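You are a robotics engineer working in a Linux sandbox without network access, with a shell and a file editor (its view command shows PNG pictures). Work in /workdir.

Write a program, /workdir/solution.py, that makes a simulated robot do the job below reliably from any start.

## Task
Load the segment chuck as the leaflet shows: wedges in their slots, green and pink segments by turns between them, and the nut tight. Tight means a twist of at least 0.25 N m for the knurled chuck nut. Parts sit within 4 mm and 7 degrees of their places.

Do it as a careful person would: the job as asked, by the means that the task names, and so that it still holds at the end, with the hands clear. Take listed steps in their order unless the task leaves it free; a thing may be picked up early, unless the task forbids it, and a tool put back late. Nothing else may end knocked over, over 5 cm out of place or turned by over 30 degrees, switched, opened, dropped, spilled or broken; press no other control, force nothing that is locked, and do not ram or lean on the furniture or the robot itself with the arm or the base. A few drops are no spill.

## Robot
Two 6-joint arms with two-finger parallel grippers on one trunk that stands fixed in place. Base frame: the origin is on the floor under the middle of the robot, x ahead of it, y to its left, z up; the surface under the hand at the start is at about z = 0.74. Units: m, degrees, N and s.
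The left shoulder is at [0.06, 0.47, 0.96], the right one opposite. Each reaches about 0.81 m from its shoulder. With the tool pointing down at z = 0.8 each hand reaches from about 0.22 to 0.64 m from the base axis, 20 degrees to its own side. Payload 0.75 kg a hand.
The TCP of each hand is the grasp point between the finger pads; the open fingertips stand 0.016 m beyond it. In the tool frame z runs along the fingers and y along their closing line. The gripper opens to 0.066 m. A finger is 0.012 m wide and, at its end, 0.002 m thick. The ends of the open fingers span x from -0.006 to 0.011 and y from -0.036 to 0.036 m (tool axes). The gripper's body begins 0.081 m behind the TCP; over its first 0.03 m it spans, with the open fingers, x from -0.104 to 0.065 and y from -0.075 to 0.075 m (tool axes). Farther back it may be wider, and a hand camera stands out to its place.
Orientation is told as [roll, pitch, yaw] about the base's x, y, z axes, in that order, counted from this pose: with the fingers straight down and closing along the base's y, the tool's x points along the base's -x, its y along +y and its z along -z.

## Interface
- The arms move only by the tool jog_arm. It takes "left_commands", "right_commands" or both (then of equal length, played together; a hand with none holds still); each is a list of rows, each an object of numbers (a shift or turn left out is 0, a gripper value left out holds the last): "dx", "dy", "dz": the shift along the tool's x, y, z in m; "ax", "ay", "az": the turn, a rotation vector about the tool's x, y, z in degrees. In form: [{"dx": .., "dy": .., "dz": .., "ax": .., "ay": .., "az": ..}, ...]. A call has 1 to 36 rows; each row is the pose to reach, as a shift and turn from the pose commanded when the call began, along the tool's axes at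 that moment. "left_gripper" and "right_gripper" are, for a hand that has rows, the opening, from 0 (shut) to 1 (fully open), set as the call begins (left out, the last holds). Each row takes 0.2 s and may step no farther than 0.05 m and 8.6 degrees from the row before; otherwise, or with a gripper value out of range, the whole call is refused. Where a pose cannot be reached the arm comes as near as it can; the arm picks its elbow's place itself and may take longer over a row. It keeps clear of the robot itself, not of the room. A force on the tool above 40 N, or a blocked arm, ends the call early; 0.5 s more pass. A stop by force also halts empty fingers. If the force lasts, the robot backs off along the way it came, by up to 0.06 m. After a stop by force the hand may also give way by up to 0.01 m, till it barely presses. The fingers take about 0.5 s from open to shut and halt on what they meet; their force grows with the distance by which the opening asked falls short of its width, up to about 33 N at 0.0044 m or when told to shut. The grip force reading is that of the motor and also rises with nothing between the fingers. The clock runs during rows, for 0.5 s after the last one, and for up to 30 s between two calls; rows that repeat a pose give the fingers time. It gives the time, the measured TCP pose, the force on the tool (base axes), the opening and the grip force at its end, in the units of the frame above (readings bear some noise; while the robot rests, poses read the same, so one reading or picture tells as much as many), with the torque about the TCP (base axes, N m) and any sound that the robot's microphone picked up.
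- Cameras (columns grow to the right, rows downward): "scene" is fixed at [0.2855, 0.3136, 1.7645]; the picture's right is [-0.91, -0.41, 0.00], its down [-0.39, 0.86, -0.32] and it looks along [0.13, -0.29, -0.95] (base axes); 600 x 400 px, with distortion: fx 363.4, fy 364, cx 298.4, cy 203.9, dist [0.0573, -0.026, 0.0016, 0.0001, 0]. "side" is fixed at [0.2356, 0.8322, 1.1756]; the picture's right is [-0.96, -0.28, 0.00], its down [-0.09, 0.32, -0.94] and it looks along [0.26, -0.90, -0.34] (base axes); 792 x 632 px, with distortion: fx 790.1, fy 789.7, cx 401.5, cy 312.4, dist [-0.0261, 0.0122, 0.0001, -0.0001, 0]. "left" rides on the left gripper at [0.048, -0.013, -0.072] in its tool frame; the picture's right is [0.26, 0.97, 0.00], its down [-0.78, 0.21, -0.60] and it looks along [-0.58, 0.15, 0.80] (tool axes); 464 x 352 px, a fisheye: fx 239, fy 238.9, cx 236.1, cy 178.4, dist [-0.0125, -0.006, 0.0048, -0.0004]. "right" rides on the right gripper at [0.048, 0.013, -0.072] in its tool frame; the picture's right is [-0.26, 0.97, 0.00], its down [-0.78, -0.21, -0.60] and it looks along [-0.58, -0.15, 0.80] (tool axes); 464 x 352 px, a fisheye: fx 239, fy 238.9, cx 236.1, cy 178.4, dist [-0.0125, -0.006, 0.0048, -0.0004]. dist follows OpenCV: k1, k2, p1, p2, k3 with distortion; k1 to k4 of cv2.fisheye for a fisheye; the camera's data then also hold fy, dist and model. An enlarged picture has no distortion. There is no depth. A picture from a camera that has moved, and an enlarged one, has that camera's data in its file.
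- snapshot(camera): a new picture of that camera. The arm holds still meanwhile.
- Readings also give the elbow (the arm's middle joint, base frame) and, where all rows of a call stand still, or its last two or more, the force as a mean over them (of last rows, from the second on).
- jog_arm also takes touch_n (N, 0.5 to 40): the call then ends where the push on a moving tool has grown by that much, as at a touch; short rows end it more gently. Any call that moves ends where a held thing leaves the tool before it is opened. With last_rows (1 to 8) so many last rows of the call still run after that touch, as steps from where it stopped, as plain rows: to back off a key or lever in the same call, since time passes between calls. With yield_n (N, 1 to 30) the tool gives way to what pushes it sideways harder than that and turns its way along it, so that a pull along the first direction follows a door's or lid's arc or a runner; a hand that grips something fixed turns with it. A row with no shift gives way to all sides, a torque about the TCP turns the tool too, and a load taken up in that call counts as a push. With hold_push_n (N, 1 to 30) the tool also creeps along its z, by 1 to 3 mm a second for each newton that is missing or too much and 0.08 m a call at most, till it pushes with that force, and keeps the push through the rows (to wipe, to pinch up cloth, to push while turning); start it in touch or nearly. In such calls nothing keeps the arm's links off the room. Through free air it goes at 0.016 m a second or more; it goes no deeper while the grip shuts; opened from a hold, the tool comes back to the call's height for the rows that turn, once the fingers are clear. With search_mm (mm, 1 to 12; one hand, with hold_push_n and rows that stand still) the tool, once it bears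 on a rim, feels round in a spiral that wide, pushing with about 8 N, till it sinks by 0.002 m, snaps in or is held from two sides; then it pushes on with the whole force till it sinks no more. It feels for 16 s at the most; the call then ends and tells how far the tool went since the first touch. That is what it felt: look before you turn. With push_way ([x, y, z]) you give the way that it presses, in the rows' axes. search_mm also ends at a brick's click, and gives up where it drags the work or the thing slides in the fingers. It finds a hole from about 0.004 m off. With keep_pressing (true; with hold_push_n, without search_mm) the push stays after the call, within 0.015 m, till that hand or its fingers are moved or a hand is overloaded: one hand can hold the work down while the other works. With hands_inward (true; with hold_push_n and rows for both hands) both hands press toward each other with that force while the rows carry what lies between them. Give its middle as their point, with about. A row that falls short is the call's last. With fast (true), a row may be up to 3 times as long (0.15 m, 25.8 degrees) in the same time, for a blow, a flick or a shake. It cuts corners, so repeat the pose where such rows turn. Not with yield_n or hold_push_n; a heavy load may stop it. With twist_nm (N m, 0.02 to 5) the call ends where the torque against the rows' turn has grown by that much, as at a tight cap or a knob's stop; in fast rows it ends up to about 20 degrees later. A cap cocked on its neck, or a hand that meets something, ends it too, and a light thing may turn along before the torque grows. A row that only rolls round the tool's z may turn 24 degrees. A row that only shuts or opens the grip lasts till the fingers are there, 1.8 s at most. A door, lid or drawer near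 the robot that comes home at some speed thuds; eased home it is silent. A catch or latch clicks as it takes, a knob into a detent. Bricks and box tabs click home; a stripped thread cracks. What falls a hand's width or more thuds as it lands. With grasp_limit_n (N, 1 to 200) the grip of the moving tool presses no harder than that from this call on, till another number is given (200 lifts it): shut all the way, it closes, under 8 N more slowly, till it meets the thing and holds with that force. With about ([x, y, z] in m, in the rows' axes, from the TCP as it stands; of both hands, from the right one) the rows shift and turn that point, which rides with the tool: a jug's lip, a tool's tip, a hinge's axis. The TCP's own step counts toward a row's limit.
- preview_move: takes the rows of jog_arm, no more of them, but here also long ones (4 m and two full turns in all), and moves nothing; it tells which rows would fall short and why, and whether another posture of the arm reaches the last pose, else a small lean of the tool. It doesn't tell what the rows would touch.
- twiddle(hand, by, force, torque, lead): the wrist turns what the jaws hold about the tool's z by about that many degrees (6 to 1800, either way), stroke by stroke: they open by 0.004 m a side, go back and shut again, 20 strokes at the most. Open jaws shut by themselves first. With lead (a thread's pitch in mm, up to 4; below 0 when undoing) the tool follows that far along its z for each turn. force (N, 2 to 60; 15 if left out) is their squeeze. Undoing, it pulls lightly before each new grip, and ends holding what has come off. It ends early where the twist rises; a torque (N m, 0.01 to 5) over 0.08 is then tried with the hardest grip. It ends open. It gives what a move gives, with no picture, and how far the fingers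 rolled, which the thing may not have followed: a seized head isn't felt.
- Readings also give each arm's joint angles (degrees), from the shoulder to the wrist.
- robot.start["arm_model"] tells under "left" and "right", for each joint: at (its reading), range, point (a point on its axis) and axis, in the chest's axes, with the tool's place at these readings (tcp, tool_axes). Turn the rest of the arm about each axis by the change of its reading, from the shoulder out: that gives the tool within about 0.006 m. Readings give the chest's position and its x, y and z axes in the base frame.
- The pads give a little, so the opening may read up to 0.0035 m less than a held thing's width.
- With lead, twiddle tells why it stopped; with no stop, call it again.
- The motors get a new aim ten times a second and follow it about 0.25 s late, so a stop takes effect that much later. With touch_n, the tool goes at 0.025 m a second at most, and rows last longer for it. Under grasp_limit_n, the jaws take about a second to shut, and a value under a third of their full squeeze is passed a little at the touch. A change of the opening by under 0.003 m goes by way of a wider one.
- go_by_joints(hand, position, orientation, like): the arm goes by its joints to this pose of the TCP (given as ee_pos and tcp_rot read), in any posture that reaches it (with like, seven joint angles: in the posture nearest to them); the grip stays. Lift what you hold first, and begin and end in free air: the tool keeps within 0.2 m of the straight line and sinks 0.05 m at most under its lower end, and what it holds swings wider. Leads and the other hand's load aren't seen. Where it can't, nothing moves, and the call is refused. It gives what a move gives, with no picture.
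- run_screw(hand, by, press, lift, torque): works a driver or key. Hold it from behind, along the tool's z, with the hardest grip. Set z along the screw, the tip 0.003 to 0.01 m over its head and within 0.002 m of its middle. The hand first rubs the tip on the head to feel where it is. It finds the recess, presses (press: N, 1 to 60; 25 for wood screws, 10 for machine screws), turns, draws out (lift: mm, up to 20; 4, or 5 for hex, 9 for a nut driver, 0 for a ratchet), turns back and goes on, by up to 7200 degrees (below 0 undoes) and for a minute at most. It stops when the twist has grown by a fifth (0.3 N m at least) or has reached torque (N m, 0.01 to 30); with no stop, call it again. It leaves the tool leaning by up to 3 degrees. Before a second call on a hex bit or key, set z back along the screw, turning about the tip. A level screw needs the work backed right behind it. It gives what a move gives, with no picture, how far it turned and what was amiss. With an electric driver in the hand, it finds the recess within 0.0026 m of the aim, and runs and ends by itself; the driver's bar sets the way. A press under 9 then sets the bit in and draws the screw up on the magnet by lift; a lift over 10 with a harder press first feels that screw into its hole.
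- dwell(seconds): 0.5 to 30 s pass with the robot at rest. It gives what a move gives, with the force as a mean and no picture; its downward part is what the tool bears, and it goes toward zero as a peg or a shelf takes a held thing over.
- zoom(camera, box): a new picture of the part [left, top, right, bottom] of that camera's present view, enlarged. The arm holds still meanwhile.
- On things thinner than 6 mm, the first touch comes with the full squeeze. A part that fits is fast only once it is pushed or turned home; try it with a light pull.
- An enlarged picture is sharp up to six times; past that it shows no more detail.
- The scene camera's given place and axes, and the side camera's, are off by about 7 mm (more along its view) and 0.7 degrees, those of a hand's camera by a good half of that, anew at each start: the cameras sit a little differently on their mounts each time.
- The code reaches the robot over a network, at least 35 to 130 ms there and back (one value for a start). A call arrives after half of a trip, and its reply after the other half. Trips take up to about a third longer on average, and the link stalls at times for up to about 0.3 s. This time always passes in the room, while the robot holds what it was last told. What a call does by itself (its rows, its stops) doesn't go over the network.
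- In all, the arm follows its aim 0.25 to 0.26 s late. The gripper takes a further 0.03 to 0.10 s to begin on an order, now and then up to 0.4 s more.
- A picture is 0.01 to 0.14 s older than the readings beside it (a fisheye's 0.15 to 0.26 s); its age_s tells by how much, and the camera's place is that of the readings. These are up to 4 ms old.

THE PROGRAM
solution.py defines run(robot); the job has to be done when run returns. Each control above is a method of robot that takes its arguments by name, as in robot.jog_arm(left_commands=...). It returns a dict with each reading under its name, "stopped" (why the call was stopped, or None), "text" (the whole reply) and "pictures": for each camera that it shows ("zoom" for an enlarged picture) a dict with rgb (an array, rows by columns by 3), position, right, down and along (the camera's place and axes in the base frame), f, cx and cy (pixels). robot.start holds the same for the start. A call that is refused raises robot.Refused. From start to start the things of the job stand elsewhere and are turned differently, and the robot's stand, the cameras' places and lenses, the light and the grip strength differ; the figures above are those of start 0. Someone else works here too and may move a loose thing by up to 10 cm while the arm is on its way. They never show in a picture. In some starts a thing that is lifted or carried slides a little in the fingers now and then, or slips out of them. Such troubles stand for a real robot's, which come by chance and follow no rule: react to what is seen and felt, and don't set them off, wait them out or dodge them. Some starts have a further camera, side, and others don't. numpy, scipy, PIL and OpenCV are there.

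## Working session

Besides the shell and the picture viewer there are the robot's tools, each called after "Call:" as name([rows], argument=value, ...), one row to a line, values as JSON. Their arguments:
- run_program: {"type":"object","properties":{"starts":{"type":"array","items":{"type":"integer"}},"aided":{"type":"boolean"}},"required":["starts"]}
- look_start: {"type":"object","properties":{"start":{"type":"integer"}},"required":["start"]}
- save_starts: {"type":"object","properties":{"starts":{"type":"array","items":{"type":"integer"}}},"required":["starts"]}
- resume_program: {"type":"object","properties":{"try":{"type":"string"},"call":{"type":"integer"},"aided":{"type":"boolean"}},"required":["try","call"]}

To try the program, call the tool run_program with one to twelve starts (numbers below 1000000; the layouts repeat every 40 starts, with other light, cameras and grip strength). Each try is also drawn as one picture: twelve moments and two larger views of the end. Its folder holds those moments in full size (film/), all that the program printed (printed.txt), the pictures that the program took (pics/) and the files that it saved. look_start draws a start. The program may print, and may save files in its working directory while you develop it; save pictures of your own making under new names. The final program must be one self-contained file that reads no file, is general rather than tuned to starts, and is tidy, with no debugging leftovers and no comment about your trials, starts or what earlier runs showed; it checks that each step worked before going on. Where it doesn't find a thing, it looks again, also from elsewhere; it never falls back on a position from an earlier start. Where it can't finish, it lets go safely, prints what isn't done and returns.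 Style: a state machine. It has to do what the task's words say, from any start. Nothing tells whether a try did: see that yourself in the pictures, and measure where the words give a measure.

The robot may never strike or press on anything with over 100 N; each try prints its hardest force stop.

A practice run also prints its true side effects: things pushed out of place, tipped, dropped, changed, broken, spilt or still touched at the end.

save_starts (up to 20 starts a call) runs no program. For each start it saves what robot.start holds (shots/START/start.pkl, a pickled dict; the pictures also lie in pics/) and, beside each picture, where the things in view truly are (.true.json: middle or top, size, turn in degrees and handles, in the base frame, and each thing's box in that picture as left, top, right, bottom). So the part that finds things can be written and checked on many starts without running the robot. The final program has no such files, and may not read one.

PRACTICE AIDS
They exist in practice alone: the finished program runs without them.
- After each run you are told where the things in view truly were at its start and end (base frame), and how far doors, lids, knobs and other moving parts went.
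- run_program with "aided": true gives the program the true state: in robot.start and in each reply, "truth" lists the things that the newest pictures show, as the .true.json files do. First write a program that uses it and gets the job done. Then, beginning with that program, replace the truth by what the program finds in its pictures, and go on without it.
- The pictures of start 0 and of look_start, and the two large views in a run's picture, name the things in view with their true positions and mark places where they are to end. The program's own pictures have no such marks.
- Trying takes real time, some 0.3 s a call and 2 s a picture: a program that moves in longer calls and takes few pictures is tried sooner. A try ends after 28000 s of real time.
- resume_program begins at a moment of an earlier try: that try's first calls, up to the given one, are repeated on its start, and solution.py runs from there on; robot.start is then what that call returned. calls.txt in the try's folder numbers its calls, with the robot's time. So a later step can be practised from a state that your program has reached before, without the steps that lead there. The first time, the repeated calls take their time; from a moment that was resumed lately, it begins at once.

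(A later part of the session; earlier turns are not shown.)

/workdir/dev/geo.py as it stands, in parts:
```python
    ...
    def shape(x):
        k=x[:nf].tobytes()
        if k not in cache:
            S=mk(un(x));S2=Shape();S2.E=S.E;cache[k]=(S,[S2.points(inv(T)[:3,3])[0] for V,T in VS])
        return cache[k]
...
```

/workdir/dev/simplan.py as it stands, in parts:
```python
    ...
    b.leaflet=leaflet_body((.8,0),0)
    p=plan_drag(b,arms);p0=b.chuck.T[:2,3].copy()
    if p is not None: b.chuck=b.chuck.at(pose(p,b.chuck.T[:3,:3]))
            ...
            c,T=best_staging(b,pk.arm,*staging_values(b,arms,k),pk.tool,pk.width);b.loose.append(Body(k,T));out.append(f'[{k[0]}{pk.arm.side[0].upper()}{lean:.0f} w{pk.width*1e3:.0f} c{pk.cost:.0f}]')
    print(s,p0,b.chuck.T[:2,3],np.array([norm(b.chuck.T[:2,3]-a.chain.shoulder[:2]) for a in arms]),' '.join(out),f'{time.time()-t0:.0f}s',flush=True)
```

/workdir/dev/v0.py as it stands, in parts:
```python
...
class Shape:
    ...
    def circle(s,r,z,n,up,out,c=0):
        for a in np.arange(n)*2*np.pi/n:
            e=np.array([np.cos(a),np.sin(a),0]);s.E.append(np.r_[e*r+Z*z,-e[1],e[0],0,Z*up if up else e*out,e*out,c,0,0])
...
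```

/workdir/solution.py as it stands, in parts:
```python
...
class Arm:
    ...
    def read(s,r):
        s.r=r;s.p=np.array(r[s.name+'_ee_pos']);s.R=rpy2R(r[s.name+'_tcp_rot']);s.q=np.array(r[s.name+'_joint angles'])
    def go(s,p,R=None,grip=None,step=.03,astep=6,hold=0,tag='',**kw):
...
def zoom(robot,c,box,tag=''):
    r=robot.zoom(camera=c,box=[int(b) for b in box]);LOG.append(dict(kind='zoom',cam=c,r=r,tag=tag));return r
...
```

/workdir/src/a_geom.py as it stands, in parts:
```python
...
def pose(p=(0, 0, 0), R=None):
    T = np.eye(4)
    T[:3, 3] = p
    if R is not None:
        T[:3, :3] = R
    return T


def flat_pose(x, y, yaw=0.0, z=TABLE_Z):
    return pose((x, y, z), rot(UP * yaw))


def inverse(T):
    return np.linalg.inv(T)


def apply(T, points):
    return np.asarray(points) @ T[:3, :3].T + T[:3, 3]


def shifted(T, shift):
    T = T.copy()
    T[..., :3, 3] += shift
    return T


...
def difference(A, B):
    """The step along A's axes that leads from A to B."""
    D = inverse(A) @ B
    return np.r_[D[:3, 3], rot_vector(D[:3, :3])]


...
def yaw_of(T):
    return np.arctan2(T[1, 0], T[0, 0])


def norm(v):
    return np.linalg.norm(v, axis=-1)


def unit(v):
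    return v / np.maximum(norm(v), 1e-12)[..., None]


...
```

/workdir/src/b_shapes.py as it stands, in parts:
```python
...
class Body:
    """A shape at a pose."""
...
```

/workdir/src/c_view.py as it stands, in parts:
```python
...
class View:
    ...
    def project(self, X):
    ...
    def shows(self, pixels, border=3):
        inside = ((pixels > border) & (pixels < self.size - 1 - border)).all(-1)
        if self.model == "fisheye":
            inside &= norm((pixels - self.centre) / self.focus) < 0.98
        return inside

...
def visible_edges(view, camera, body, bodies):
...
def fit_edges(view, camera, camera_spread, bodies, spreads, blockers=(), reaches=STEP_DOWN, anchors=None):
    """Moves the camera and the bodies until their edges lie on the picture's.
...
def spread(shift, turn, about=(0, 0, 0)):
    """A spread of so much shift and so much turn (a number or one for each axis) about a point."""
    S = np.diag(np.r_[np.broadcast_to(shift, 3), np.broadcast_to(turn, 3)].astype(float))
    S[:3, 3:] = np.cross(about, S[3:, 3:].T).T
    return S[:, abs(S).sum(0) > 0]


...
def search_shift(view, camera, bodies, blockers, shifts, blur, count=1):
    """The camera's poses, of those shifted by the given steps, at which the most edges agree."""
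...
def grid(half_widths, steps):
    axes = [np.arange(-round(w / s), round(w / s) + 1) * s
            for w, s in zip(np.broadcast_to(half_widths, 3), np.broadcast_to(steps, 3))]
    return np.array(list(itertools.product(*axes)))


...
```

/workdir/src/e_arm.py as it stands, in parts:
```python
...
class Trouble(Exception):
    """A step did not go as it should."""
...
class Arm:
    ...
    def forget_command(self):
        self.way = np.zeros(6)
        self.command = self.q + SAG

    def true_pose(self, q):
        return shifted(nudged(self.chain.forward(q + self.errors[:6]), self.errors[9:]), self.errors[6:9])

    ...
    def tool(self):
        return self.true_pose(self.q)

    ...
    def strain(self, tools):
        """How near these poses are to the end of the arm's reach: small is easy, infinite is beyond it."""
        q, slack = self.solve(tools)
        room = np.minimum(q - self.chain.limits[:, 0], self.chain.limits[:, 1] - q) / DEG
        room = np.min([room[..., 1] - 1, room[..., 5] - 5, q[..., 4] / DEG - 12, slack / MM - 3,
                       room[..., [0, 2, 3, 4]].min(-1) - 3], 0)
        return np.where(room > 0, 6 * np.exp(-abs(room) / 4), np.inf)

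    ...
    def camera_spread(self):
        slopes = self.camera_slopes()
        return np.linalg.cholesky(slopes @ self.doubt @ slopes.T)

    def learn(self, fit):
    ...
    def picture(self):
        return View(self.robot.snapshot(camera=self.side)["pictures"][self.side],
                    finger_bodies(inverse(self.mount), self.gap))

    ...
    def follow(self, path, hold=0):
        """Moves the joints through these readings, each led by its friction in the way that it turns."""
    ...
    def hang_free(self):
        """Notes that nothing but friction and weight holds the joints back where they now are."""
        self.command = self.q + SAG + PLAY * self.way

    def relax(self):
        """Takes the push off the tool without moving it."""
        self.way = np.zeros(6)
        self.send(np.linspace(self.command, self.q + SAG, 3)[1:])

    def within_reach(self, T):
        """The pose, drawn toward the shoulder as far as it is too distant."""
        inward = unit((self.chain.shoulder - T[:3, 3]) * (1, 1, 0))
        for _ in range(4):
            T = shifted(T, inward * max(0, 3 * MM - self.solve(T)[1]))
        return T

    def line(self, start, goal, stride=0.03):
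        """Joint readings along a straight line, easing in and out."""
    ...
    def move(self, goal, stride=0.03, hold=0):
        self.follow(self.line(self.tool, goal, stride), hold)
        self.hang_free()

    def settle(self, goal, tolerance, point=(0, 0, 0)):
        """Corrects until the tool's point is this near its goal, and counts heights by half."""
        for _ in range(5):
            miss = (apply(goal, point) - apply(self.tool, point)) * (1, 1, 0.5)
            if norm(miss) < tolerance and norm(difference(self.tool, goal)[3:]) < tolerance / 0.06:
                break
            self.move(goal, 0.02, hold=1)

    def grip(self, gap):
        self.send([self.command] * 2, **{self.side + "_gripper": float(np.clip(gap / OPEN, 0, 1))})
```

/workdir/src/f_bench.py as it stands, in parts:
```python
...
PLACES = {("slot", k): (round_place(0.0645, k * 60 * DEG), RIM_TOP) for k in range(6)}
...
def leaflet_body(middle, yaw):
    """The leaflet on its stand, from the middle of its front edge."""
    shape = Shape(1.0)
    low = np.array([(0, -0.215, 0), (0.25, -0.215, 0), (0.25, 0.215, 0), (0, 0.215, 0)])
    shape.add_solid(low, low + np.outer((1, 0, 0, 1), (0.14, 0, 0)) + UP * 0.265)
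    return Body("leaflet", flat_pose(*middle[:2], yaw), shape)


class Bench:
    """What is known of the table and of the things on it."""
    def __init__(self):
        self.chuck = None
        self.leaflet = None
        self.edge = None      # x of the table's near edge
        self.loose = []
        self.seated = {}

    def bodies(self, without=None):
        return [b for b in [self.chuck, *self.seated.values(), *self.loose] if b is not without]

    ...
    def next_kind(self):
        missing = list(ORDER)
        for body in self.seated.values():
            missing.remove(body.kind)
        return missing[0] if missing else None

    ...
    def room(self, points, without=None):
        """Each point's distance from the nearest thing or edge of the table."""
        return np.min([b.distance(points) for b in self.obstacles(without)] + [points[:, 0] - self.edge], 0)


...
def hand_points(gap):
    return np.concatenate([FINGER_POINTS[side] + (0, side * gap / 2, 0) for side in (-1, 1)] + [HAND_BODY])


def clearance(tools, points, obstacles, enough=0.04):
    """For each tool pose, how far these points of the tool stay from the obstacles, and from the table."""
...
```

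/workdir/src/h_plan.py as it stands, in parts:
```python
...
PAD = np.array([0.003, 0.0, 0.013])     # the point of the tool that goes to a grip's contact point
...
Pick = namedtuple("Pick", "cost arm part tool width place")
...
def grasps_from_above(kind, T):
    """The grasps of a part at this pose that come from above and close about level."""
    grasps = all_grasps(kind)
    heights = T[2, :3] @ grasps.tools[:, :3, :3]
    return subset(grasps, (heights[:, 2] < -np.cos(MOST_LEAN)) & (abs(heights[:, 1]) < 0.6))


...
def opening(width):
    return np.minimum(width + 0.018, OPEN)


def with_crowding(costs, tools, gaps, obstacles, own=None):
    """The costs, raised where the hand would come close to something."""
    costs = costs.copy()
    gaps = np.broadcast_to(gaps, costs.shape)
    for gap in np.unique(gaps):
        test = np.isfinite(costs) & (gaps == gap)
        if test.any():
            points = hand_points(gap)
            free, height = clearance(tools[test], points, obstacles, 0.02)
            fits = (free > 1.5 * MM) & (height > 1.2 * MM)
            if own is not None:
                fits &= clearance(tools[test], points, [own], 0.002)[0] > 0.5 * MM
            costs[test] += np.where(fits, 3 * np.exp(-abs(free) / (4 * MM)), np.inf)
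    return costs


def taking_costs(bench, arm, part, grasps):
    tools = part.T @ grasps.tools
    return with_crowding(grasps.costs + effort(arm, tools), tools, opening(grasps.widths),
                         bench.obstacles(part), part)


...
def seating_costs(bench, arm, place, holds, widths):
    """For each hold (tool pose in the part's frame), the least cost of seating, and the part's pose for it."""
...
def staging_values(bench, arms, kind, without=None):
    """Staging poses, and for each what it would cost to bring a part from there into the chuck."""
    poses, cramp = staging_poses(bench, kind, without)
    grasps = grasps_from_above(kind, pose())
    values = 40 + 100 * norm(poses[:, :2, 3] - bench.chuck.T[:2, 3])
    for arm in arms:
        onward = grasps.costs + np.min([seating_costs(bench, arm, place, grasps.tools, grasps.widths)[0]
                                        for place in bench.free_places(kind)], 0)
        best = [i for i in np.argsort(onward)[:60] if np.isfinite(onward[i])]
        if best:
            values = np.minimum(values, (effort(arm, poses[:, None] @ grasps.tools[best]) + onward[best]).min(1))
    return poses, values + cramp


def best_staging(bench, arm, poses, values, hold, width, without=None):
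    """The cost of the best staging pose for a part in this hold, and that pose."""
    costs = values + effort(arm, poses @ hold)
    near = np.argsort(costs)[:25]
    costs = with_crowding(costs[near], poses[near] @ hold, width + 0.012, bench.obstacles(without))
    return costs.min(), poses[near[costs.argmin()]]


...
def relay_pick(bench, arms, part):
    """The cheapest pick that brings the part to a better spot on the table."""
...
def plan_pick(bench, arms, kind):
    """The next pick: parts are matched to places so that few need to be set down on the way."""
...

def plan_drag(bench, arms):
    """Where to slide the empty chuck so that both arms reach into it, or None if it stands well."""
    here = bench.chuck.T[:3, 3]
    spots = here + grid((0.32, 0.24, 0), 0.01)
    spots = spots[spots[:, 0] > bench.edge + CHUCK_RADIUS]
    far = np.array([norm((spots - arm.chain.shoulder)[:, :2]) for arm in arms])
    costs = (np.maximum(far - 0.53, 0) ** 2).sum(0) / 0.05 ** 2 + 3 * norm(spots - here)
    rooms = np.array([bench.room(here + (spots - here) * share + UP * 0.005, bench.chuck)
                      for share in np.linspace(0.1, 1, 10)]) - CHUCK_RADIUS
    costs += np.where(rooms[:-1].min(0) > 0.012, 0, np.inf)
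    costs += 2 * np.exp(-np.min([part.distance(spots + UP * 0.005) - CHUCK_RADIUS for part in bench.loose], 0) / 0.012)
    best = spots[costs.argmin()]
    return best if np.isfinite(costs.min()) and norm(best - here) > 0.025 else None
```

```bash
cd /workdir && python3 - <<'E'
s=open('src/f_bench.py').read()
s=s.replace('''        self.seated = {}

''','''        self.seated = {}
        self.lane = []        # the chuck along the way that it is to be slid

''',1)
s=s.replace('''        return np.min([b.distance(points) for b in self.obstacles(without)] + [points[:, 0] - self.edge], 0)
''','''        gaps = [body.distance(points) for body in self.obstacles(without) + self.lane]
        return np.min(gaps + [points[:, 0] - self.edge], 0)

    def replace(self, old, new):
        self.loose = [new if body is old else body for body in self.loose]
        self.seated = {place: new if body is old else body for place, body in self.seated.items()}
''')
open('src/f_bench.py','w').write(s)
s=open('src/h_plan.py').read()
s=s.replace('''    grasps = grasps_from_above(kind, pose())
    values = 40''','''    if bench.lane:
        far = np.min([norm(poses[:, :2, 3] - arm.chain.shoulder[:2]) for arm in arms], 0)
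        return poses, cramp + (np.maximum(abs(far - 0.4) - 0.06, 0) / 0.05) ** 2
    grasps = grasps_from_above(kind, pose())
    values = 40''')
s=s[:s.index('def plan_drag')]+'''def plan_drag(bench, arms):
    """Where to slide the empty chuck so that both arms reach into it, and the parts that are in the way."""
    here = bench.chuck.T[:3, 3]
    spots = here + grid((0.32, 0.24, 0), 0.01)
    spots = spots[spots[:, 0] > bench.edge + CHUCK_RADIUS]
    far = np.array([norm((spots - arm.chain.shoulder)[:, :2]) for arm in arms])
    costs = (np.maximum(far - 0.53, 0) ** 2).sum(0) / 0.05 ** 2 + 3 * norm(spots - here)
    lanes = here + (spots - here) * np.linspace(0.08, 1, 12)[:, None, None]
    gaps = np.array([norm(lanes[..., None, :2] - apply(part.T, part.shape.corners)[::2, :2]).min(-1)
                     for part in bench.loose]) - CHUCK_RADIUS
    blocked = gaps.min(1) < 0.014
    costs += np.where(blocked, 2.5, 3 * np.exp(-abs(gaps[:, -1]) / 0.012)).sum(0)
    costs += np.where(bench.leaflet.distance(spots + UP * 0.005) > CHUCK_RADIUS + 0.02, 0, np.inf)
    best = costs.argmin()
    if norm(spots[best] - here) < 0.025:
        return None, []
    return spots[best], [part for part, in_way in zip(bench.loose, blocked[:, best]) if in_way]


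def drag_pick(bench, arms, spot):
    """The grasp of the stud that serves both where the chuck stands and where it is to go."""
    chuck = bench.chuck
    grasps = grasps_from_above("chuck", chuck.T)
    way = spot - chuck.T[:3, 3]
    across = 1 - abs(grasps.tools[:, :3, 1] @ (unit(way) @ chuck.T[:3, :3]))
    picks = []
    for arm in arms:
        costs = taking_costs(bench, arm, chuck, grasps) + 3 * across
        for share in (0.5, 1):
            tools = shifted(chuck.T, way * share) @ grasps.tools
            costs = with_crowding(costs + arm.strain(tools), tools, opening(0.012), bench.obstacles(chuck))
        picks.append(Pick(costs.min(), arm, chuck, grasps.tools[costs.argmin()], 0.012, None))
    return min(picks, key=lambda pick: pick.cost)


def route(arm, bench, goal, without=None):
    """Joint readings that lead up, across and to a pose at or over the goal, as low as is clear."""
    start = arm.tool
    points = hand_points(arm.gap)
    if arm.load:
        points = np.r_[points, apply(arm.load.T, arm.load.shape.edges[::3, :3])]
    found = []
    for height in max(start[2, 3], goal[2, 3]) + np.arange(0, 0.2, 0.02):
        above, over = (shifted(T, UP * (height - T[2, 3])) for T in (start, goal))
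        across = arm.line(above, over)
        free, low = clearance(np.array([arm.true_pose(q) for q in across]), points, bench.obstacles(without), 0.02)
        found.append((min(free.min(), low.min()), above, across))
        if found[-1][0] > 0.014:
            break
    _, above, across = max(found, key=lambda option: option[0])
    return (arm.line(start, above) if above[2, 3] > start[2, 3] + MM else []) + across


'''
open('src/h_plan.py','w').write(s)
s=open('dev/simplan.py').read()
s=s.replace("p=plan_drag(b,arms);p0=b.chuck.T[:2,3].copy()","p,bl=plan_drag(b,arms);p0=b.chuck.T[:2,3].copy();out=[]\n    if p is not None:\n        b.lane=[b.chuck.at(shifted(b.chuck.T,(p-b.chuck.T[:3,3])*k)) for k in (.25,.5,.75,1)]\n        for x in bl:\n            pk=relay_pick(b,arms,x);b.loose.remove(x);c,T=best_staging(b,pk.arm,*staging_values(b,arms,x.kind),pk.tool,pk.width);b.loose.append(Body(x.kind,T));out.append(f'<{x.kind} {pk.cost:.0f}>')\n        b.lane=[];pk=drag_pick(b,arms,p);out.append(f'D{pk.arm.side[0]}{np.arccos(-pk.tool[2,2])/DEG:.0f},{pk.cost:.0f}')").replace("    out=[]\n    while","    while").replace("print(s,p0,b.chuck.T[:2,3],","print(s,")
open('dev/simplan.py','w').write(s)
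E
cat > src/g_look.py <<'E'
# ---------------------------------------------------------------- looking with a hand's camera

SEEN = 0.45        # the share of a body's edges that must be found for it to count as seen
LOOSE_SPREAD = spread((2.5 * MM, 2.5 * MM, 0.3 * MM), (0.3 * DEG, 0.3 * DEG, 5 * DEG))
SEATED_SPREAD = spread((0.5 * MM, 0.5 * MM, 0.2 * MM), (0.2 * DEG, 0.2 * DEG, 0.7 * DEG))


def total(fit):
    return fit.support @ fit.counts


def measure_load(arm, bench, view):
    """Finds how the held part sits in the fingers, and gives the share of its edges that was found."""
    back = inverse(arm.mount)
    others = [body.at(inverse(arm.camera) @ body.T) for body in bench.bodies()]
    room = spread(1.5 * MM, 3 * DEG, apply(inverse(arm.load.T), PAD))

    def fit_from(T, reaches):
        return fit_edges(view, pose(), FIXED, [arm.load.at(T)], [room], others, reaches)

    best = fit_from(back @ arm.load.T, (9, 7, 5, 3.5, 2.5, 2.5))
    if best.support[0] < 0.62:
        for angle in np.array([0, -7, 7, -15, 15, -25, 25]) * DEG:
            T = back @ pose(PAD, rot(Y * angle)) @ pose(-PAD) @ arm.load.T
            shifts = grid((0.012, 0.002, 0.016), 0.002) @ back[:3, :3].T
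            start = inverse(search_shift(view, pose(), [arm.load.at(T)], others, shifts, 2.0)[0]) @ T
            best = max(best, fit_from(start, (7, 5, 3.5, 2.5, 2.5)), key=lambda fit: fit.support[0])
    if best.support[0] > SEEN:
        arm.load = arm.load.at(arm.mount @ best.bodies[0].T)
    return best.support[0]


def look(arm, bench, focus=None):
    """Learns from one picture where the hand truly is; gives the focus as it is seen, or None."""
    view = arm.picture()
    if arm.load:
        if measure_load(arm, bench, view) < SEEN:
            raise Trouble(f"the {arm.load.kind} is not seen in the fingers")
        view.riders.append(arm.load.at(inverse(arm.mount) @ arm.load.T))
    camera, room = arm.camera, arm.camera_spread()
    bodies = [body for body in bench.bodies() if body is focus or norm(body.middle - camera[:3, 3]) < 0.4
              and view.shows(view.project(apply(inverse(camera) @ body.T, body.shape.corners)), 0).any()]
    if not bodies:
        return None
    spreads = [FIXED if body is bench.chuck else LOOSE_SPREAD if body in bench.loose
               else SEATED_SPREAD * (3 if body is focus else 1) for body in bodies]
    distance = norm((focus or bodies[0]).middle - camera[:3, 3])
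    width = 3 * norm(room[:2] + distance * np.array([room[4], -room[3]])).max() + 3 * MM
    shifts = grid((width, width, 0), width / 10) @ camera[:3, :3].T
    anchors = [camera] + [body.T for body in bodies]
    starts = search_shift(view, camera, bodies, [], shifts, 2.0, 1 if width < 0.016 else 3)
    fit = max((fit_edges(view, start, room, bodies, spreads, reaches=(9, 7, 5, 3.5, 2.5, 2.5), anchors=anchors)
               for start in [camera] + starts), key=total)
    seen = (fit.support > SEEN) & (fit.counts >= 8)
    if fit.counts[seen].sum() < 0.4 * fit.counts.sum() or not seen.any():
        return None
    arm.learn(fit)
    for body, found, good, count in zip(bodies, fit.bodies, seen, fit.counts):
        if good and count >= 20 and body is not bench.chuck:
            body.T = found.T
    return focus if focus and seen[bodies.index(focus)] else None


E
cat > src/k_job.py <<'E'
# ---------------------------------------------------------------- the job

def facing(arm, point):
    """The tool's axes with the fingers down and the camera looking toward a point."""
    way = point - arm.chain.shoulder
    return rot(UP * np.arctan2(way[1], way[0])) * (-1, 1, -1)


def lower(arm, goal, steered, tip):
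    """Steps down until the tool is held up; steers while higher than steered. Gives the height left."""
    aim = (arm.tool - goal)[2, 3]
    while True:
        height = (arm.tool - goal)[2, 3]
        if aim < height - 0.006 or height < -0.008:
            return height
        if height < steered:
            goal = shifted(arm.tool, -UP * height)
        step = 0.004 if height > steered or height < 0.008 else height - 0.004
        start, aim = aim, aim - step
        arm.follow(arm.line(shifted(goal, UP * min(start, height)), shifted(goal, UP * aim), 0.006))
        if (arm.tool - goal)[2, 3] < aim + 0.0015:
            arm.hang_free()


class Job:
    """The state machine: each state does one step, checks it and gives the next state."""

    def __init__(self, robot):
        self.robot = robot
        self.arms = [Arm(robot, side) for side in ("left", "right")]
        self.bench = Bench()
        self.pick = None
        self.spot = None
        self.drags = 0
        self.troubles = 0
        self.calibrated = False

    def run(self):
        state = self.survey
        while state:
            try:
                state = state()
            except (Trouble, self.robot.Refused) as trouble:
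                print(trouble)
                self.troubles += 1
                state = self.recover if self.troubles < 12 else None

    def park(self, arm):
        spot = arm.chain.shoulder + (0.17, np.sign(arm.chain.shoulder[1]) * 0.17, 0.06)
        if norm(arm.tool[:3, 3] - spot) > 0.04:
            arm.follow(route(arm, self.bench, pose(spot, facing(arm, spot))))
            arm.hang_free()

    def travel(self, arm, goal, without=None):
        for other in self.arms:
            if other is not arm:
                self.park(other)
        arm.follow(route(arm, self.bench, goal, without), hold=1)
        arm.hang_free()

    def survey(self):
        for arm in self.arms:
            self.park(arm)
        survey(self.robot, self.bench)
        return self.plan if self.calibrated else self.calibrate

    def calibrate(self):
        chuck = self.bench.chuck
        for arm in self.arms:
            R = facing(arm, chuck.middle)
            for turn, height in ((0, 0.19), (35 * DEG, 0.16), (-35 * DEG, 0.16)):
                turned = rot(UP * turn) @ R
                self.travel(arm, arm.within_reach(pose(chuck.T[:3, 3] + turned[:, 0] * 0.1 + UP * height, turned)))
                if not look(arm, self.bench, chuck):
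                    raise Trouble("the chuck is not where it was seen")
        self.calibrated = True
        return self.plan

    def plan(self):
        bench = self.bench
        kind = bench.next_kind()
        bench.lane = []
        if kind is None:
            return self.tighten
        if not bench.seated and self.drags < 3:
            self.spot, in_way = plan_drag(bench, self.arms)
            if self.spot is not None:
                way = self.spot - bench.chuck.T[:3, 3]
                bench.lane = [bench.chuck.at(shifted(bench.chuck.T, way * k / 4)) for k in range(1, 5)]
                self.pick = relay_pick(bench, self.arms, in_way[0]) if in_way else drag_pick(bench, self.arms, self.spot)
                if self.pick and np.isfinite(self.pick.cost):
                    return self.take
                bench.lane = []
        self.pick = plan_pick(bench, self.arms, kind)
        if not self.pick:
            raise Trouble(f"no {kind} can be reached")
        return self.take

    def take(self):
        bench, (_, arm, part, hold, width, _) = self.bench, self.pick
        top = apply(part.T, part.shape.corners)[:, 2].max()
        tips = apply(part.T @ hold, hand_points(width))[:, 2].min()
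        over = UP * (top - tips + 0.008)
        self.travel(arm, shifted(part.T @ hold, over + UP * 0.03))
        arm.grip(opening(width))
        for _ in range(4):
            if not look(arm, bench, part):
                raise Trouble(f"the {part.kind} is not where it was seen")
            goal = part.T @ hold
            miss = difference(arm.tool, arm.within_reach(shifted(goal, over)))
            arm.move(shifted(goal, over), hold=1)
            if norm(miss[:3]) < 0.006 and norm(miss[3:]) < 3 * DEG:
                break
        arm.settle(arm.within_reach(shifted(goal, over)), 1.0 * MM if width < 0.06 else 0.4 * MM, PAD)
        arm.move(shifted(goal, UP * 0.003), 0.015)
        arm.settle(goal, 0.7 * MM, PAD)
        if norm((arm.tool - goal)[:3, 3]) > 0.004:
            raise Trouble(f"the fingers did not get round the {part.kind}")
        arm.grip(0)
        if not width - 0.017 < arm.gap < width + 0.008:
            raise Trouble(f"the fingers did not close on the {part.kind}")
        if part is bench.chuck:
            return self.drag
        bench.loose.remove(part)
        arm.load = part.at(inverse(arm.tool) @ part.T)
        arm.move(shifted(arm.tool, UP * 0.025), 0.015, hold=1)
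        look(arm, bench)
        return self.seat if self.pick.place else self.set_down

    def drag(self):
        arm, bench = self.pick.arm, self.bench
        self.drags += 1
        start = aim = arm.tool
        way = self.spot - bench.chuck.T[:3, 3]
        stages = int(norm(way) / 0.05) + 2
        lag = np.zeros(3)
        for stage in range(1, stages + 2):
            goal = shifted(start, way * min(1, stage / stages))
            last, aim = aim, shifted(goal, lag)
            arm.follow(arm.line(last, aim, 0.012))
            lag = (aim - arm.tool)[:3, 3] * (1, 1, 0)
            if norm(lag) > 0.06:
                break
        bench.chuck.T = shifted(bench.chuck.T, (arm.tool - start)[:3, 3] * (1, 1, 0))
        self.let_go(arm, 0.03, 0.07)
        return self.survey

    def let_go(self, arm, gap, rise):
        arm.relax()
        arm.grip(gap)
        arm.load = None
        arm.forget_command()
        arm.move(shifted(arm.tool, UP * 0.006), 0.006)
        arm.move(shifted(arm.tool, UP * rise), hold=1)

    def seat(self):
        bench, arm, place = self.bench, self.pick.arm, self.pick.place
        cost, goal = seating_costs(bench, arm, place, inverse(arm.load.T)[None], np.array([self.pick.width]))
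        if not np.isfinite(cost[0]):
            return self.set_down
        goal = goal[0]
        depth = PLACES[place][1] - PLACES[place][0][2, 3]
        over = shifted(goal, UP * (depth + 0.006))
        self.travel(arm, shifted(over, UP * 0.02) @ inverse(arm.load.T))
        for attempt in range(4):
            for _ in range(5):
                if not look(arm, bench, bench.chuck):
                    raise Trouble("the chuck is not where it was seen")
                miss = difference(arm.tool @ arm.load.T, over)
                foot = arm.load.T[:3, 3]
                arm.settle(arm.within_reach(over @ inverse(arm.load.T)), 0.35 * MM, foot)
                if norm(miss[:3]) < 0.002 and norm(miss[3:]) < 1.5 * DEG:
                    break
            steered = depth - (0.013 if place[0] == "slot" else 0.004)
            left = lower(arm, goal @ inverse(arm.load.T), steered, foot)
            print(place, "left", round(left / MM, 1))
            if place[0] == "nut" or left < 0.003:
                break
            arm.relax()
            arm.move(over @ inverse(arm.load.T), 0.01, hold=1)
        else:
            return self.set_down
        part = arm.load.at(goal)
        bench.seated[place] = part
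        if place[0] == "nut":
            return self.tighten
        self.let_go(arm, arm.gap + 0.011, 0.03)
        if not look(arm, bench, part):
            raise Trouble(f"the {part.kind} is not seen in its place")
        return self.plan

    def set_down(self):
        bench, arm = self.bench, self.pick.arm
        poses, values = staging_values(bench, self.arms, arm.load.kind)
        values = values + 3 * norm(poses[:, :3, 3] - arm.tool[:3, 3])
        cost, goal = best_staging(bench, arm, poses, values, inverse(arm.load.T), arm.gap)
        self.travel(arm, shifted(goal, UP * 0.025) @ inverse(arm.load.T))
        look(arm, bench)
        arm.move(shifted(goal, UP * 0.012) @ inverse(arm.load.T), hold=1)
        look(arm, bench)
        arm.settle(shifted(goal, UP * 0.008) @ inverse(arm.load.T), MM)
        lower(arm, goal @ inverse(arm.load.T), 0.0, None)
        part = arm.load.at(goal)
        bench.loose.append(part)
        self.let_go(arm, arm.gap + 0.016, 0.035)
        if not look(arm, bench, part):
            raise Trouble(f"the {part.kind} is not seen where it was set down")
        return self.plan

    def tighten(self):
        arm = self.pick.arm
        arm.relax()
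        for _ in range(3):
            reply = self.robot.twiddle(hand=arm.side, by=1800, force=15, torque=0.5, lead=1.75)
            arm.read(reply)
            print(reply["text"][:600])
        arm.load = None
        arm.forget_command()
        arm.move(shifted(arm.tool, UP * 0.05))
        look(arm, self.bench)
        self.park(arm)
        return None

    def recover(self):
        for arm in self.arms:
            if arm.load:
                return None
            if arm.gap < 0.02:
                arm.grip(0.03)
        return self.survey


def run(robot):
    Job(robot).run()
E
cat > dev/hooks.py <<'E'


# ======== development hooks
import sys, pickle, time, os, traceback, io
np.set_printoptions(linewidth=200, suppress=True, precision=2)
_KIND={'chuck body':'chuck','brass wedge':'wedge','coarse grinding segment':'green','fine grinding segment':'pink','clamp plate':'plate','thrust collar':'collar','knurled chuck nut':'nut'}
_LOG=[];_S=dict(t=0,n=0,calls=0,pic=0)
def _things(r):
    T=r.get('truth');return T['things'] if isinstance(T,dict) else T
class _Robot:
    def __init__(s,r): s._r=r;s.start=r.start;s.Refused=r.Refused;_LOG.append(('start',{},r.start))
    def __getattr__(s,n):
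        f=getattr(s._r,n)
        def g(**k):
            r=f(**k);_S['calls']+=1;_S['t']=r.get('t',_S['t']);_S['last']=r
            if r.get('pictures'): _S['lastpic']=r
            _LOG.append((n,k,{a:b for a,b in r.items() if a!='pictures'}))
            if r.get('stopped') or 'sound' in r or 'heard' in r.get('text',''): print('  !! call',_S['calls'],r.get('stopped'),[l for l in r['text'].split('\n') if 'sound' in l or 'heard' in l])
            return r
        return g
def _overlay(view,camera,bodies,k=1.5):
    im=cv2.resize((255*(view.rgb/255.)**.7).astype(np.uint8),None,fx=k,fy=k,interpolation=cv2.INTER_CUBIC)
    for b in bodies:
        P=visible_edges(view,camera,b,list(bodies))[0]
        if len(P):
            for p in view.project(apply(inverse(camera)@b.T,P)): cv2.circle(im,tuple(int(round(x)) for x in ((p+.5)*k-.5)),1,(255,0,255),-1)
    return im
def _u(d): return np.r_[d[:3]/MM,d[3:]/DEG].round(1)
_look=look;_fit=fit_edges;_learn=Arm.learn;_ml=measure_load;_pic=Arm.picture
def _learn2(a,fit):
    _S['fit']=fit;_S['d']=difference(a.camera,fit.camera);_learn(a,fit)
Arm.learn=_learn2
def _pic2(a):
    v=_pic(a);_S['view']=v;return v
Arm.picture=_pic2
def measure_load(a,b,v):
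    T=a.load.T;s=_ml(a,b,v);_S['load']=f'load {s:.2f} {_u(difference(T,a.load.T))}';return s
def look(a,b,focus=None):
    _S.update(fit=None,load='');_S['n']+=1;n=_S['n'];t0=time.process_time()
    before=pickle.dumps(dict(cam=a.camera,room=a.camera_spread(),mount=a.mount,gap=a.gap,load=a.load and (a.load.kind,a.load.T),bodies=[(x.kind,x.T,x in b.loose,x is focus) for x in b.bodies()]))
    try: r=_look(a,b,focus)
    finally:
        v=_S['view'];f=_S['fit'];os.makedirs('looks',exist_ok=True)
        pickle.dump((pickle.loads(before),_S['lastpic']),open(f'looks/{n:03d}.pkl','wb'))
        v.riders=v.riders[:2]
        cv2.imwrite(f'looks/{n:03d}.jpg',_overlay(v,a.camera,b.bodies()+([a.load.at(a.tool@a.load.T)] if a.load else []))[...,::-1])
        print(f'  look {n} c{_S["calls"]} {a.side[0]}',_S['load'],'NOFIT' if f is None else f'cam {_u(_S["d"])} '+' '.join(f'{x.kind[:2]}{s:.2f}/{c:.0f}' for x,s,c in zip(f.bodies,f.support,f.counts) if c>25),f'{time.process_time()-t0:.1f}s')
    return r
_follow=Arm.follow
def _follow2(a,path,hold=0):
    q0=a.q;_follow(a,path,hold)
    e=a.tool[:3,3]-a.true_pose(path[-1])[:3,3]
    print(f'    mv c{_S["calls"]} {len(path)}r to {(a.tool[:3,3]/MM-(0,0,740)).round(1)} err {(e/MM).round(1)} dq {((path[-1]-q0)/DEG).round(1)} eq {((a.q-path[-1])/DEG).round(2)} F {_S["last"][a.side+"_force"]} g {a.gap/MM:.1f}')
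Arm.follow=_follow2
def _wrap(name):
    f=getattr(Job,name)
    def g(s):
        print(f'== {name} t={_S["t"]} c{_S["calls"]}',(s.pick.arm.side,s.pick.part.kind,s.pick.part.T[:2,3],s.pick.place,'lean',round(np.arccos(np.clip(-(s.pick.part.T@s.pick.tool)[2,2],-1,1))/DEG),'w',s.pick.width,'cost',round(s.pick.cost,1)) if name=='take' else '',flush=True)
        return f(s)
    setattr(Job,name,g)
for _n in STATES if 'STATES' in globals() else [n for n in 'survey calibrate plan take drag seat set_down tighten recover inspect finish give_up search'.split() if hasattr(Job,n)]: _wrap(_n)
def run(robot):
    old=sys.stdout;sys.stdout=open('out.txt','w',buffering=1)
    try:
        _S['job']=j=Job(_Robot(robot));j.run()
    except BaseException: print(traceback.format_exc())
    finally:
        sys.stdout=old;pickle.dump(_LOG,open('log.pkl','wb'))
        print(''.join(l for l in open('out.txt') if l[0] not in ' =')[-300:])
E
cat > dev/truth_survey.py <<'E'

def survey(robot,bench):
    r=robot.snapshot(camera='scene');T=r['truth'];T=T['things'] if isinstance(T,dict) else T
    P=[r]
    if bench.chuck is None:
        for i in range(3):
            for j in range(3): P.append(robot.zoom(camera='scene',box=[i*195,j*130,i*195+210,j*130+140]))
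        pickle.dump(P,open('survey.pkl','wb'))
    B=[Body(_KIND[t['name']],flat_pose(*t['centre'][:2],t['yaw']*DEG)) for t in T]
    for t in T:
        if t['tilt']>3: print('tilted',t)
    old=bench.chuck;bench.chuck=B[0]
    if old is not None: bench.chuck.T=bench.chuck.T@pose(R=rot(UP*round((yaw_of(old.T)-yaw_of(B[0].T))/DEG/60)*60*DEG))
    bench.loose=[b for b in B[1:] if norm(b.T[:2,3]-B[0].T[:2,3])>.1];bench.edge=.24;bench.leaflet=leaflet_body((.76,0),0)
    print('  chuck',T[0]['centre'],T[0]['yaw'])
E
cat > dev/build.py <<'E'
import sys,glob
src=''.join(open(f).read() for f in sorted(glob.glob('/workdir/src/[a-y]_*.py')))
if 'final' not in sys.argv:
    for n in sys.argv[1:]: src+='\n'+open(f'/workdir/dev/{n}.py').read()
    src+=open('/workdir/dev/hooks.py').read()
open('/workdir/solution.py','w').write(src);compile(src,'s','exec');print(len(src.split('\n')),'lines')
E
python3 - <<'E'
s=open('/workdir/src/h_plan.py').read()
s=s.replace('''    start = arm.tool
    points = hand_points(arm.gap)''','''    start = arm.tool
    obstacles = bench.obstacles(without) if bench.chuck else []
    points = hand_points(arm.gap)''').replace("points, bench.obstacles(without), 0.02)\n        found","points, obstacles, 0.02)\n        found")
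open('/workdir/src/h_plan.py','w').write(s)
E
python3 dev/build.py truth_survey; cd dev; export OMP_NUM_THREADS=1 OPENBLAS_NUM_THREADS=1; (python3 simplan.py 0 20 > ../tmp/a.txt 2>&1 &  python3 simplan.py 20 40 > ../tmp/b.txt 2>&1; wait); cat ../tmp/a.txt ../tmp/b.txt | grep -E '<|\[[a-z]|Error|STUCK'
```

```text
1498 lines
0 [0.55 0.54] <pink 9> Dr16,0 wR0 wR0 wR0 wR0 wR8 wR16 gL16 gL8 gL16 pL0 pL8 pL16 pL0 cR0 nR0 11s
3 [0.55 0.55] <pink 9> Dr8,0 wR0 wR0 wR0 wR0 wR16 wR16 gL8 gL24 gL48 pL0 pL16 pL16 pL0 cR0 nR0 10s
4 [0.55 0.54] <plate 9> Dl8,0 wR0 wR0 wR0 wR0 wR8 wR16 gL0 gL8 gL8 pL0 pL0 pL16 pL0 cR0 nR0 11s
6 [0.54 0.55] Dl0,0 wR0 wR0 wR0 wR0 wR8 [wR16 w51 c14] wR16 gL0 gL0 gL8 pL0 pL0 pL16 pL8 cR0 nR0 12s
7 [0.55 0.54] <pink 9> Dr16,1 wR0 wR0 wR0 wR0 wR8 wR16 gL16 gL16 gL32 pL0 pL0 pR0 pL0 cR0 nR0 10s
9 [0.63 0.47] Dr0,0 wR0 wR0 wR0 wR0 wR0 wR0 gL0 gL24 [gR40 w26 c16] gR0 pL0 pR16 pL24 pL16 cR16 nR8 9s
10 [0.58 0.51] <collar 9> Dr16,1 wR0 wR0 wR8 wR8 wR24 wR32 gL24 gL40 [gL48 w64 c26] gR0 pL0 pL16 pL16 pL8 cR0 nR0 11s
11 [0.54 0.54] <plate 10> Dr16,1 wR0 wR0 wR0 wR8 wR8 wR16 gL0 gL24 gL24 pL0 pL0 pL24 pL0 cR0 nR0 9s
18 [0.54 0.55] Dl16,1 wR0 wR0 wR0 wR32 [wR16 w51 c13] wR0 [wR37 w34 c30] wR16 gL8 gL0 gL24 pL0 pL0 pL16 pL0 cR0 nR0 12s
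21 [0.57 0.52] Dr0,0 wR0 wR0 wR0 wR0 wR8 wR8 gL8 gL16 [gL48 w26 c23] gR0 pL0 pL8 pL24 pL8 cR0 nR0 10s
22 [0.55 0.54] Dr16,1 wR0 wR0 wR0 wR0 wR16 [wR24 w51 c15] wR8 gL8 gL8 gL16 pL0 pL0 pL16 pL0 cR0 nR0 11s
23 [0.56 0.53] Dr24,1 wR0 wR0 wR0 wR8 wR8 wR24 gL0 gL32 [gL32 w64 c22] gL8 pL0 pL0 pL16 pL0 cR40 nR0 10s
25 [0.59 0.5 ] Dr0,0 wR0 wR0 wR0 wR0 wR0 wR0 gL8 gL24 [gL32 w64 c23] gR16 pL0 pL16 pR16 pL8 cR0 nR0 11s
26 [0.54 0.54] <wedge 9> <collar 9> Dr16,1 wR0 wR0 wR0 wR0 wR8 wR16 gL0 gL16 gL8 pL0 pL32 pL32 pL0 cL0 nR0 11s
29 [0.56 0.53] <collar 9> Dr8,0 wR0 wR0 wR0 wR0 wR8 [wR16 w51 c14] wR8 gL8 gL16 gL8 pL0 pL0 pL16 pL0 cR0 nR0 11s
30 [0.54 0.55] <collar 9> Dl24,1 wR0 wR0 wR0 wR0 wR16 wR16 gL8 gL24 gL16 pL0 pL0 pL16 pL0 cL0 nR0 10s
33 [0.54 0.55] <collar 9> Dl16,1 wR0 wR0 wR0 wR0 wR8 wR16 gL0 gL8 gL16 pL0 pL0 pL32 pL0 cR0 nR0 11s
34 [0.57 0.51] <pink 9> Dr0,0 wR0 wR0 wR0 wR0 wR8 wR16 gL40 gL24 [gL44 w38 c26] gL8 pL0 pL16 pL24 pL8 cR0 nR0 10s
39 [0.54 0.54] <plate 10> Dr32,4 wR0 wR0 wR0 wR8 wR8 [wR32 w51 c17] wR16 gL8 gL0 gL24 pL0 pL16 pL24 pL0 cR0 nR0 9s
```

Call:
run_program(starts=[41,53,63,40], aided=true)

```text
start 41: the program ran to its end; ended at 3353 s after 2271 calls; force stops 0; side effects: sc segment4 is still touched; picture: runs/007_start41/film.png
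truly, at the start (base frame, m): chuck body middle [0.411, 0.049, 0.787], turned -140.0 degrees; brass wedge middle [0.537, -0.132, 0.755], turned -158.0 degrees; coarse grinding segment middle [0.528, 0.222, 0.782], turned -90.0 degrees; brass wedge middle [0.522, -0.195, 0.755], turned 5.0 degrees; fine grinding segment middle [0.395, 0.255, 0.782], turned -167.0 degrees; brass wedge middle [0.595, -0.293, 0.755], turned -13.0 degrees; coarse grinding segment middle [0.529, 0.29, 0.782], turned 180.0 degrees; brass wedge middle [0.411, -0.134, 0.755], turned -1.0 degrees; fine grinding segment middle [0.293, 0.243, 0.782], turned 167.0 degrees; brass wedge middle [0.373, -0.208, 0.755], turned -68.0 degrees; coarse grinding segment middle [0.522, 0.392, 0.782], turned -153.0 degrees; brass wedge middle [0.467, -0.29, 0.755], turned -148.0 degrees; fine grinding segment middle [0.423, 0.382, 0.782], turned -167.0 degrees; clamp plate middle [0.3, 0.425, 0.753], turned -27.0 degrees; thrust collar middle [0.469, -0.385, 0.744], turned -14.0 degrees; knurled chuck nut middle [0.271, -0.228, 0.749], turned 66.0 degrees
truly, at the end (base frame, m): chuck body middle [0.398, 0.044, 0.787], turned -140.0 degrees; brass wedge middle [0.458, 0.022, 0.771], turned -19.0 degrees; coarse grinding segment middle [0.528, 0.222, 0.782], turned -90.0 degrees; brass wedge middle [0.337, 0.065, 0.777], turned 160.0 degrees; fine grinding segment middle [0.395, 0.255, 0.782], turned -167.0 degrees; brass wedge middle [0.387, 0.106, 0.771], turned 100.0 degrees; coarse grinding segment middle [0.348, 0.102, 0.798], turned 130.0 degrees; brass wedge middle [0.409, -0.02, 0.771], turned -80.0 degrees; fine grinding segment middle [0.293, 0.243, 0.782], turned 167.0 degrees; brass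 wedge middle [0.446, 0.086, 0.771], turned 40.0 degrees; coarse grinding segment middle [0.584, 0.348, 0.888], turned 175.0 degrees; brass wedge middle [0.35, 0.002, 0.771], turned -139.0 degrees; fine grinding segment middle [0.423, 0.382, 0.782], turned -167.0 degrees; clamp plate middle [0.3, 0.425, 0.753], turned -27.0 degrees; thrust collar middle [0.469, -0.385, 0.744], turned -14.0 degrees; knurled chuck nut middle [0.271, -0.228, 0.749], turned 66.0 degrees
 'centre': [0.338, 0.065, 0.777], 'size': [0.051, 0.027, 0.03], 'yaw': 160.0, 'tilt': 14, 'foot_top_z': [0.756, 0.797]}
('pocket', 4) left 29.7
('pocket', 4) left 1.9
('pocket', 2) left 33.1
('pocket', 2) left 33.9
('pocket', 2) left 27.2
('pocket', 2) left 33.7
the green is not seen in the fingers

start 53: the program ran to its end; ended at 1657 s after 1246 calls; force stops 0; side effects: sc segment0 is still touched; picture: runs/007_start53/film.png
truly, at the start (base frame, m): chuck body middle [0.435, 0.004, 0.787], turned 168.0 degrees; brass wedge middle [0.484, -0.206, 0.755], turned -3.0 degrees; coarse grinding segment middle [0.535, 0.192, 0.782], turned -159.0 degrees; brass wedge middle [0.525, -0.29, 0.755], turned -25.0 degrees; fine grinding segment middle [0.392, 0.214, 0.782], turned 148.0 degrees; brass wedge middle [0.594, -0.357, 0.755], turned 24.0 degrees; coarse grinding segment middle [0.62, 0.281, 0.782], turned -169.0 degrees; brass wedge middle [0.313, -0.179, 0.755], turned 6.0 degrees; fine grinding segment middle [0.457, 0.301, 0.782], turned 7.0 degrees; brass wedge middle [0.449, -0.283, 0.755], turned -50.0 degrees; coarse grinding segment middle [0.621, 0.37, 0.782], turned -164.0 degrees; brass wedge middle [0.374, -0.24, 0.755], turned 30.0 degrees; fine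 grinding segment middle [0.405, 0.428, 0.782], turned 176.0 degrees; clamp plate middle [0.277, 0.328, 0.753], turned -108.0 degrees; thrust collar middle [0.571, -0.189, 0.744], turned -178.0 degrees; knurled chuck nut middle [0.339, -0.35, 0.749], turned 79.0 degrees
truly, at the end (base frame, m): chuck body middle [0.361, -0.005, 0.787], turned 166.0 degrees; brass wedge middle [0.422, -0.02, 0.771], turned -14.0 degrees; coarse grinding segment middle [0.522, 0.149, 0.834], turned 52.0 degrees; brass wedge middle [0.344, 0.057, 0.771], turned 106.0 degrees; fine grinding segment middle [0.392, 0.214, 0.782], turned 148.0 degrees; brass wedge middle [0.405, 0.042, 0.771], turned 47.0 degrees; coarse grinding segment middle [0.62, 0.281, 0.782], turned -169.0 degrees; brass wedge middle [0.379, -0.066, 0.771], turned -73.0 degrees; fine grinding segment middle [0.457, 0.301, 0.782], turned 7.0 degrees; brass wedge middle [0.316, -0.049, 0.771], turned -134.0 degrees; coarse grinding segment middle [0.307, 0.05, 0.798], turned 136.0 degrees; brass wedge middle [0.298, 0.011, 0.771], turned 166.0 degrees; fine grinding segment middle [0.405, 0.428, 0.782], turned 176.0 degrees; clamp plate middle [0.277, 0.328, 0.753], turned -108.0 degrees; thrust collar middle [0.571, -0.189, 0.744], turned -178.0 degrees; knurled chuck nut middle [0.339, -0.35, 0.749], turned 79.0 degrees
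4) left 18.8
('slot', 4) left 20.4
('slot', 4) left 18.1
('slot', 4) left 29.1
('slot', 4) left 18.2
('slot', 4) left 19.8
('slot', 4) left 0.8
('pocket', 5) left 2.7
('pocket', 3) left 24.6
('pocket', 3) left 34.5
('pocket', 3) left 36.3
('pocket', 3) left 31.0
the green is not seen in the fingers

start 63: the program ran to its end; ended at 1195 s after 799 calls; force stops 0; side effects: none; picture: runs/007_start63/film.png
truly, at the start (base frame, m): chuck body middle [0.546, -0.062, 0.787], turned -84.0 degrees; brass wedge middle [0.603, -0.256, 0.755], turned -27.0 degrees; coarse grinding segment middle [0.661, 0.132, 0.782], turned 178.0 degrees; brass wedge middle [0.678, -0.27, 0.755], turned 2.0 degrees; fine grinding segment middle [0.496, 0.148, 0.782], turned 151.0 degrees; brass wedge middle [0.64, -0.438, 0.755], turned 14.0 degrees; coarse grinding segment middle [0.566, 0.211, 0.782], turned 166.0 degrees; brass wedge middle [0.393, -0.224, 0.755], turned 14.0 degrees; fine grinding segment middle [0.501, 0.234, 0.782], turned 178.0 degrees; brass wedge middle [0.501, -0.335, 0.755], turned -45.0 degrees; coarse grinding segment middle [0.682, 0.269, 0.782], turned -159.0 degrees; brass wedge middle [0.605, -0.344, 0.755], turned -34.0 degrees; fine grinding segment middle [0.567, 0.344, 0.782], turned 86.0 degrees; clamp plate middle [0.35, 0.182, 0.753], turned 38.0 degrees; thrust collar middle [0.692, -0.17, 0.744], turned -16.0 degrees; knurled chuck nut middle [0.381, -0.332, 0.749], turned 99.0 degrees
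truly, at the end (base frame, m): chuck body middle [0.545, -0.062, 0.787], turned -84.0 degrees; brass wedge middle [0.603, -0.256, 0.755], turned -27.0 degrees; coarse grinding segment middle [0.661, 0.132, 0.782], turned 178.0 degrees; brass wedge middle [0.678, -0.27, 0.755], turned 2.0 degrees; fine grinding segment middle [0.496, 0.148, 0.782], turned 151.0 degrees; brass wedge middle [0.64, -0.438, 0.755], turned 14.0 degrees; coarse grinding segment middle [0.566, 0.211, 0.782], turned 166.0 degrees; brass wedge middle [0.552, -0.125, 0.771], turned -84.0 degrees; fine grinding segment middle [0.501, 0.234, 0.782], turned 178.0 degrees; brass wedge middle [0.486, -0.036, 0.771], turned 156.0 degrees; coarse grinding segment middle [0.682, 0.269, 0.782], turned -159.0 degrees; brass wedge middle [0.494, -0.1, 0.771], turned -144.0 degrees; fine grinding segment middle [0.567, 0.344, 0.782], turned 86.0 degrees; clamp plate middle [0.35, 0.182, 0.753], turned 38.0 degrees; thrust collar middle [0.692, -0.17, 0.744], turned -16.0 degrees; knurled chuck nut middle [0.381, -0.332, 0.749], turned 99.0 degrees
t where it was seen
the wedge is not where it was seen
the wedge is not where it was seen
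the wedge is not where it was seen
the wedge is not where it was seen
the wedge is not where it was seen
the wedge is not where it was seen
the wedge is not where it was seen
the wedge is not where it was seen

start 40: the program ran to its end; ended at 1509 s after 1069 calls; force stops 0; side effects: sc segment4 is still touched; picture: runs/007_start40/film.png
truly, at the start (base frame, m): chuck body middle [0.514, -0.072, 0.787], turned -78.0 degrees; brass wedge middle [0.609, -0.229, 0.755], turned -8.0 degrees; coarse grinding segment middle [0.564, 0.107, 0.782], turned 49.0 degrees; brass wedge middle [0.549, -0.29, 0.755], turned 63.0 degrees; fine grinding segment middle [0.42, 0.099, 0.782], turned -175.0 degrees; brass wedge middle [0.607, -0.374, 0.755], turned -11.0 degrees; coarse grinding segment middle [0.646, 0.234, 0.782], turned 171.0 degrees; brass wedge middle [0.462, -0.237, 0.755], turned -76.0 degrees; fine grinding segment middle [0.573, 0.205, 0.782], turned -137.0 degrees; brass wedge middle [0.45, -0.312, 0.755], turned -11.0 degrees; coarse grinding segment middle [0.622, 0.363, 0.782], turned 153.0 degrees; brass wedge middle [0.324, -0.273, 0.755], turned -10.0 degrees; fine grinding segment middle [0.435, 0.316, 0.782], turned -93.0 degrees; clamp plate middle [0.361, 0.225, 0.753], turned 177.0 degrees; thrust collar middle [0.34, -0.158, 0.744], turned 49.0 degrees; knurled chuck nut middle [0.436, -0.393, 0.749], turned 60.0 degrees
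truly, at the end (base frame, m): chuck body middle [0.431, -0.058, 0.787], turned -84.0 degrees; brass wedge middle [0.484, -0.02, 0.771], turned 36.0 degrees; coarse grinding segment middle [0.482, 0.147, 0.782], turned 100.0 degrees; brass wedge middle [0.423, 0.006, 0.771], turned 96.0 degrees; fine grinding segment middle [0.452, 0.419, 0.782], turned -160.0 degrees; brass wedge middle [0.491, -0.083, 0.771], turned -23.0 degrees; coarse grinding segment middle [0.646, 0.234, 0.782], turned 171.0 degrees; brass wedge middle [0.381, -0.095, 0.771], turned -144.0 degrees; fine grinding segment middle [0.573, 0.205, 0.782], turned -137.0 degrees; brass wedge middle [0.373, -0.032, 0.771], turned 155.0 degrees; coarse grinding segment middle [0.42, 0.012, 0.83], turned 61.0 degrees; brass wedge middle [0.438, -0.121, 0.771], turned -84.0 degrees; fine grinding segment middle [0.435, 0.316, 0.782], turned -93.0 degrees; clamp plate middle [0.361, 0.225, 0.753], turned 177.0 degrees; thrust collar middle [0.34, -0.158, 0.744], turned 49.0 degrees; knurled chuck nut middle [0.436, -0.393, 0.749], turned 60.0 degrees
, 3) left 22.0
('slot', 3) left 20.8
('slot', 3) left 1.0
('slot', 2) left 0.9
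('pocket', 2) left 28.8
('pocket', 2) left 29.2
('pocket', 2) left 31.0
('pocket', 2) left 30.3
the fingers did not get round the green
('pocket', 2) left 29.7
('pocket', 2) left 38.9
the green is not seen in the fingers
```

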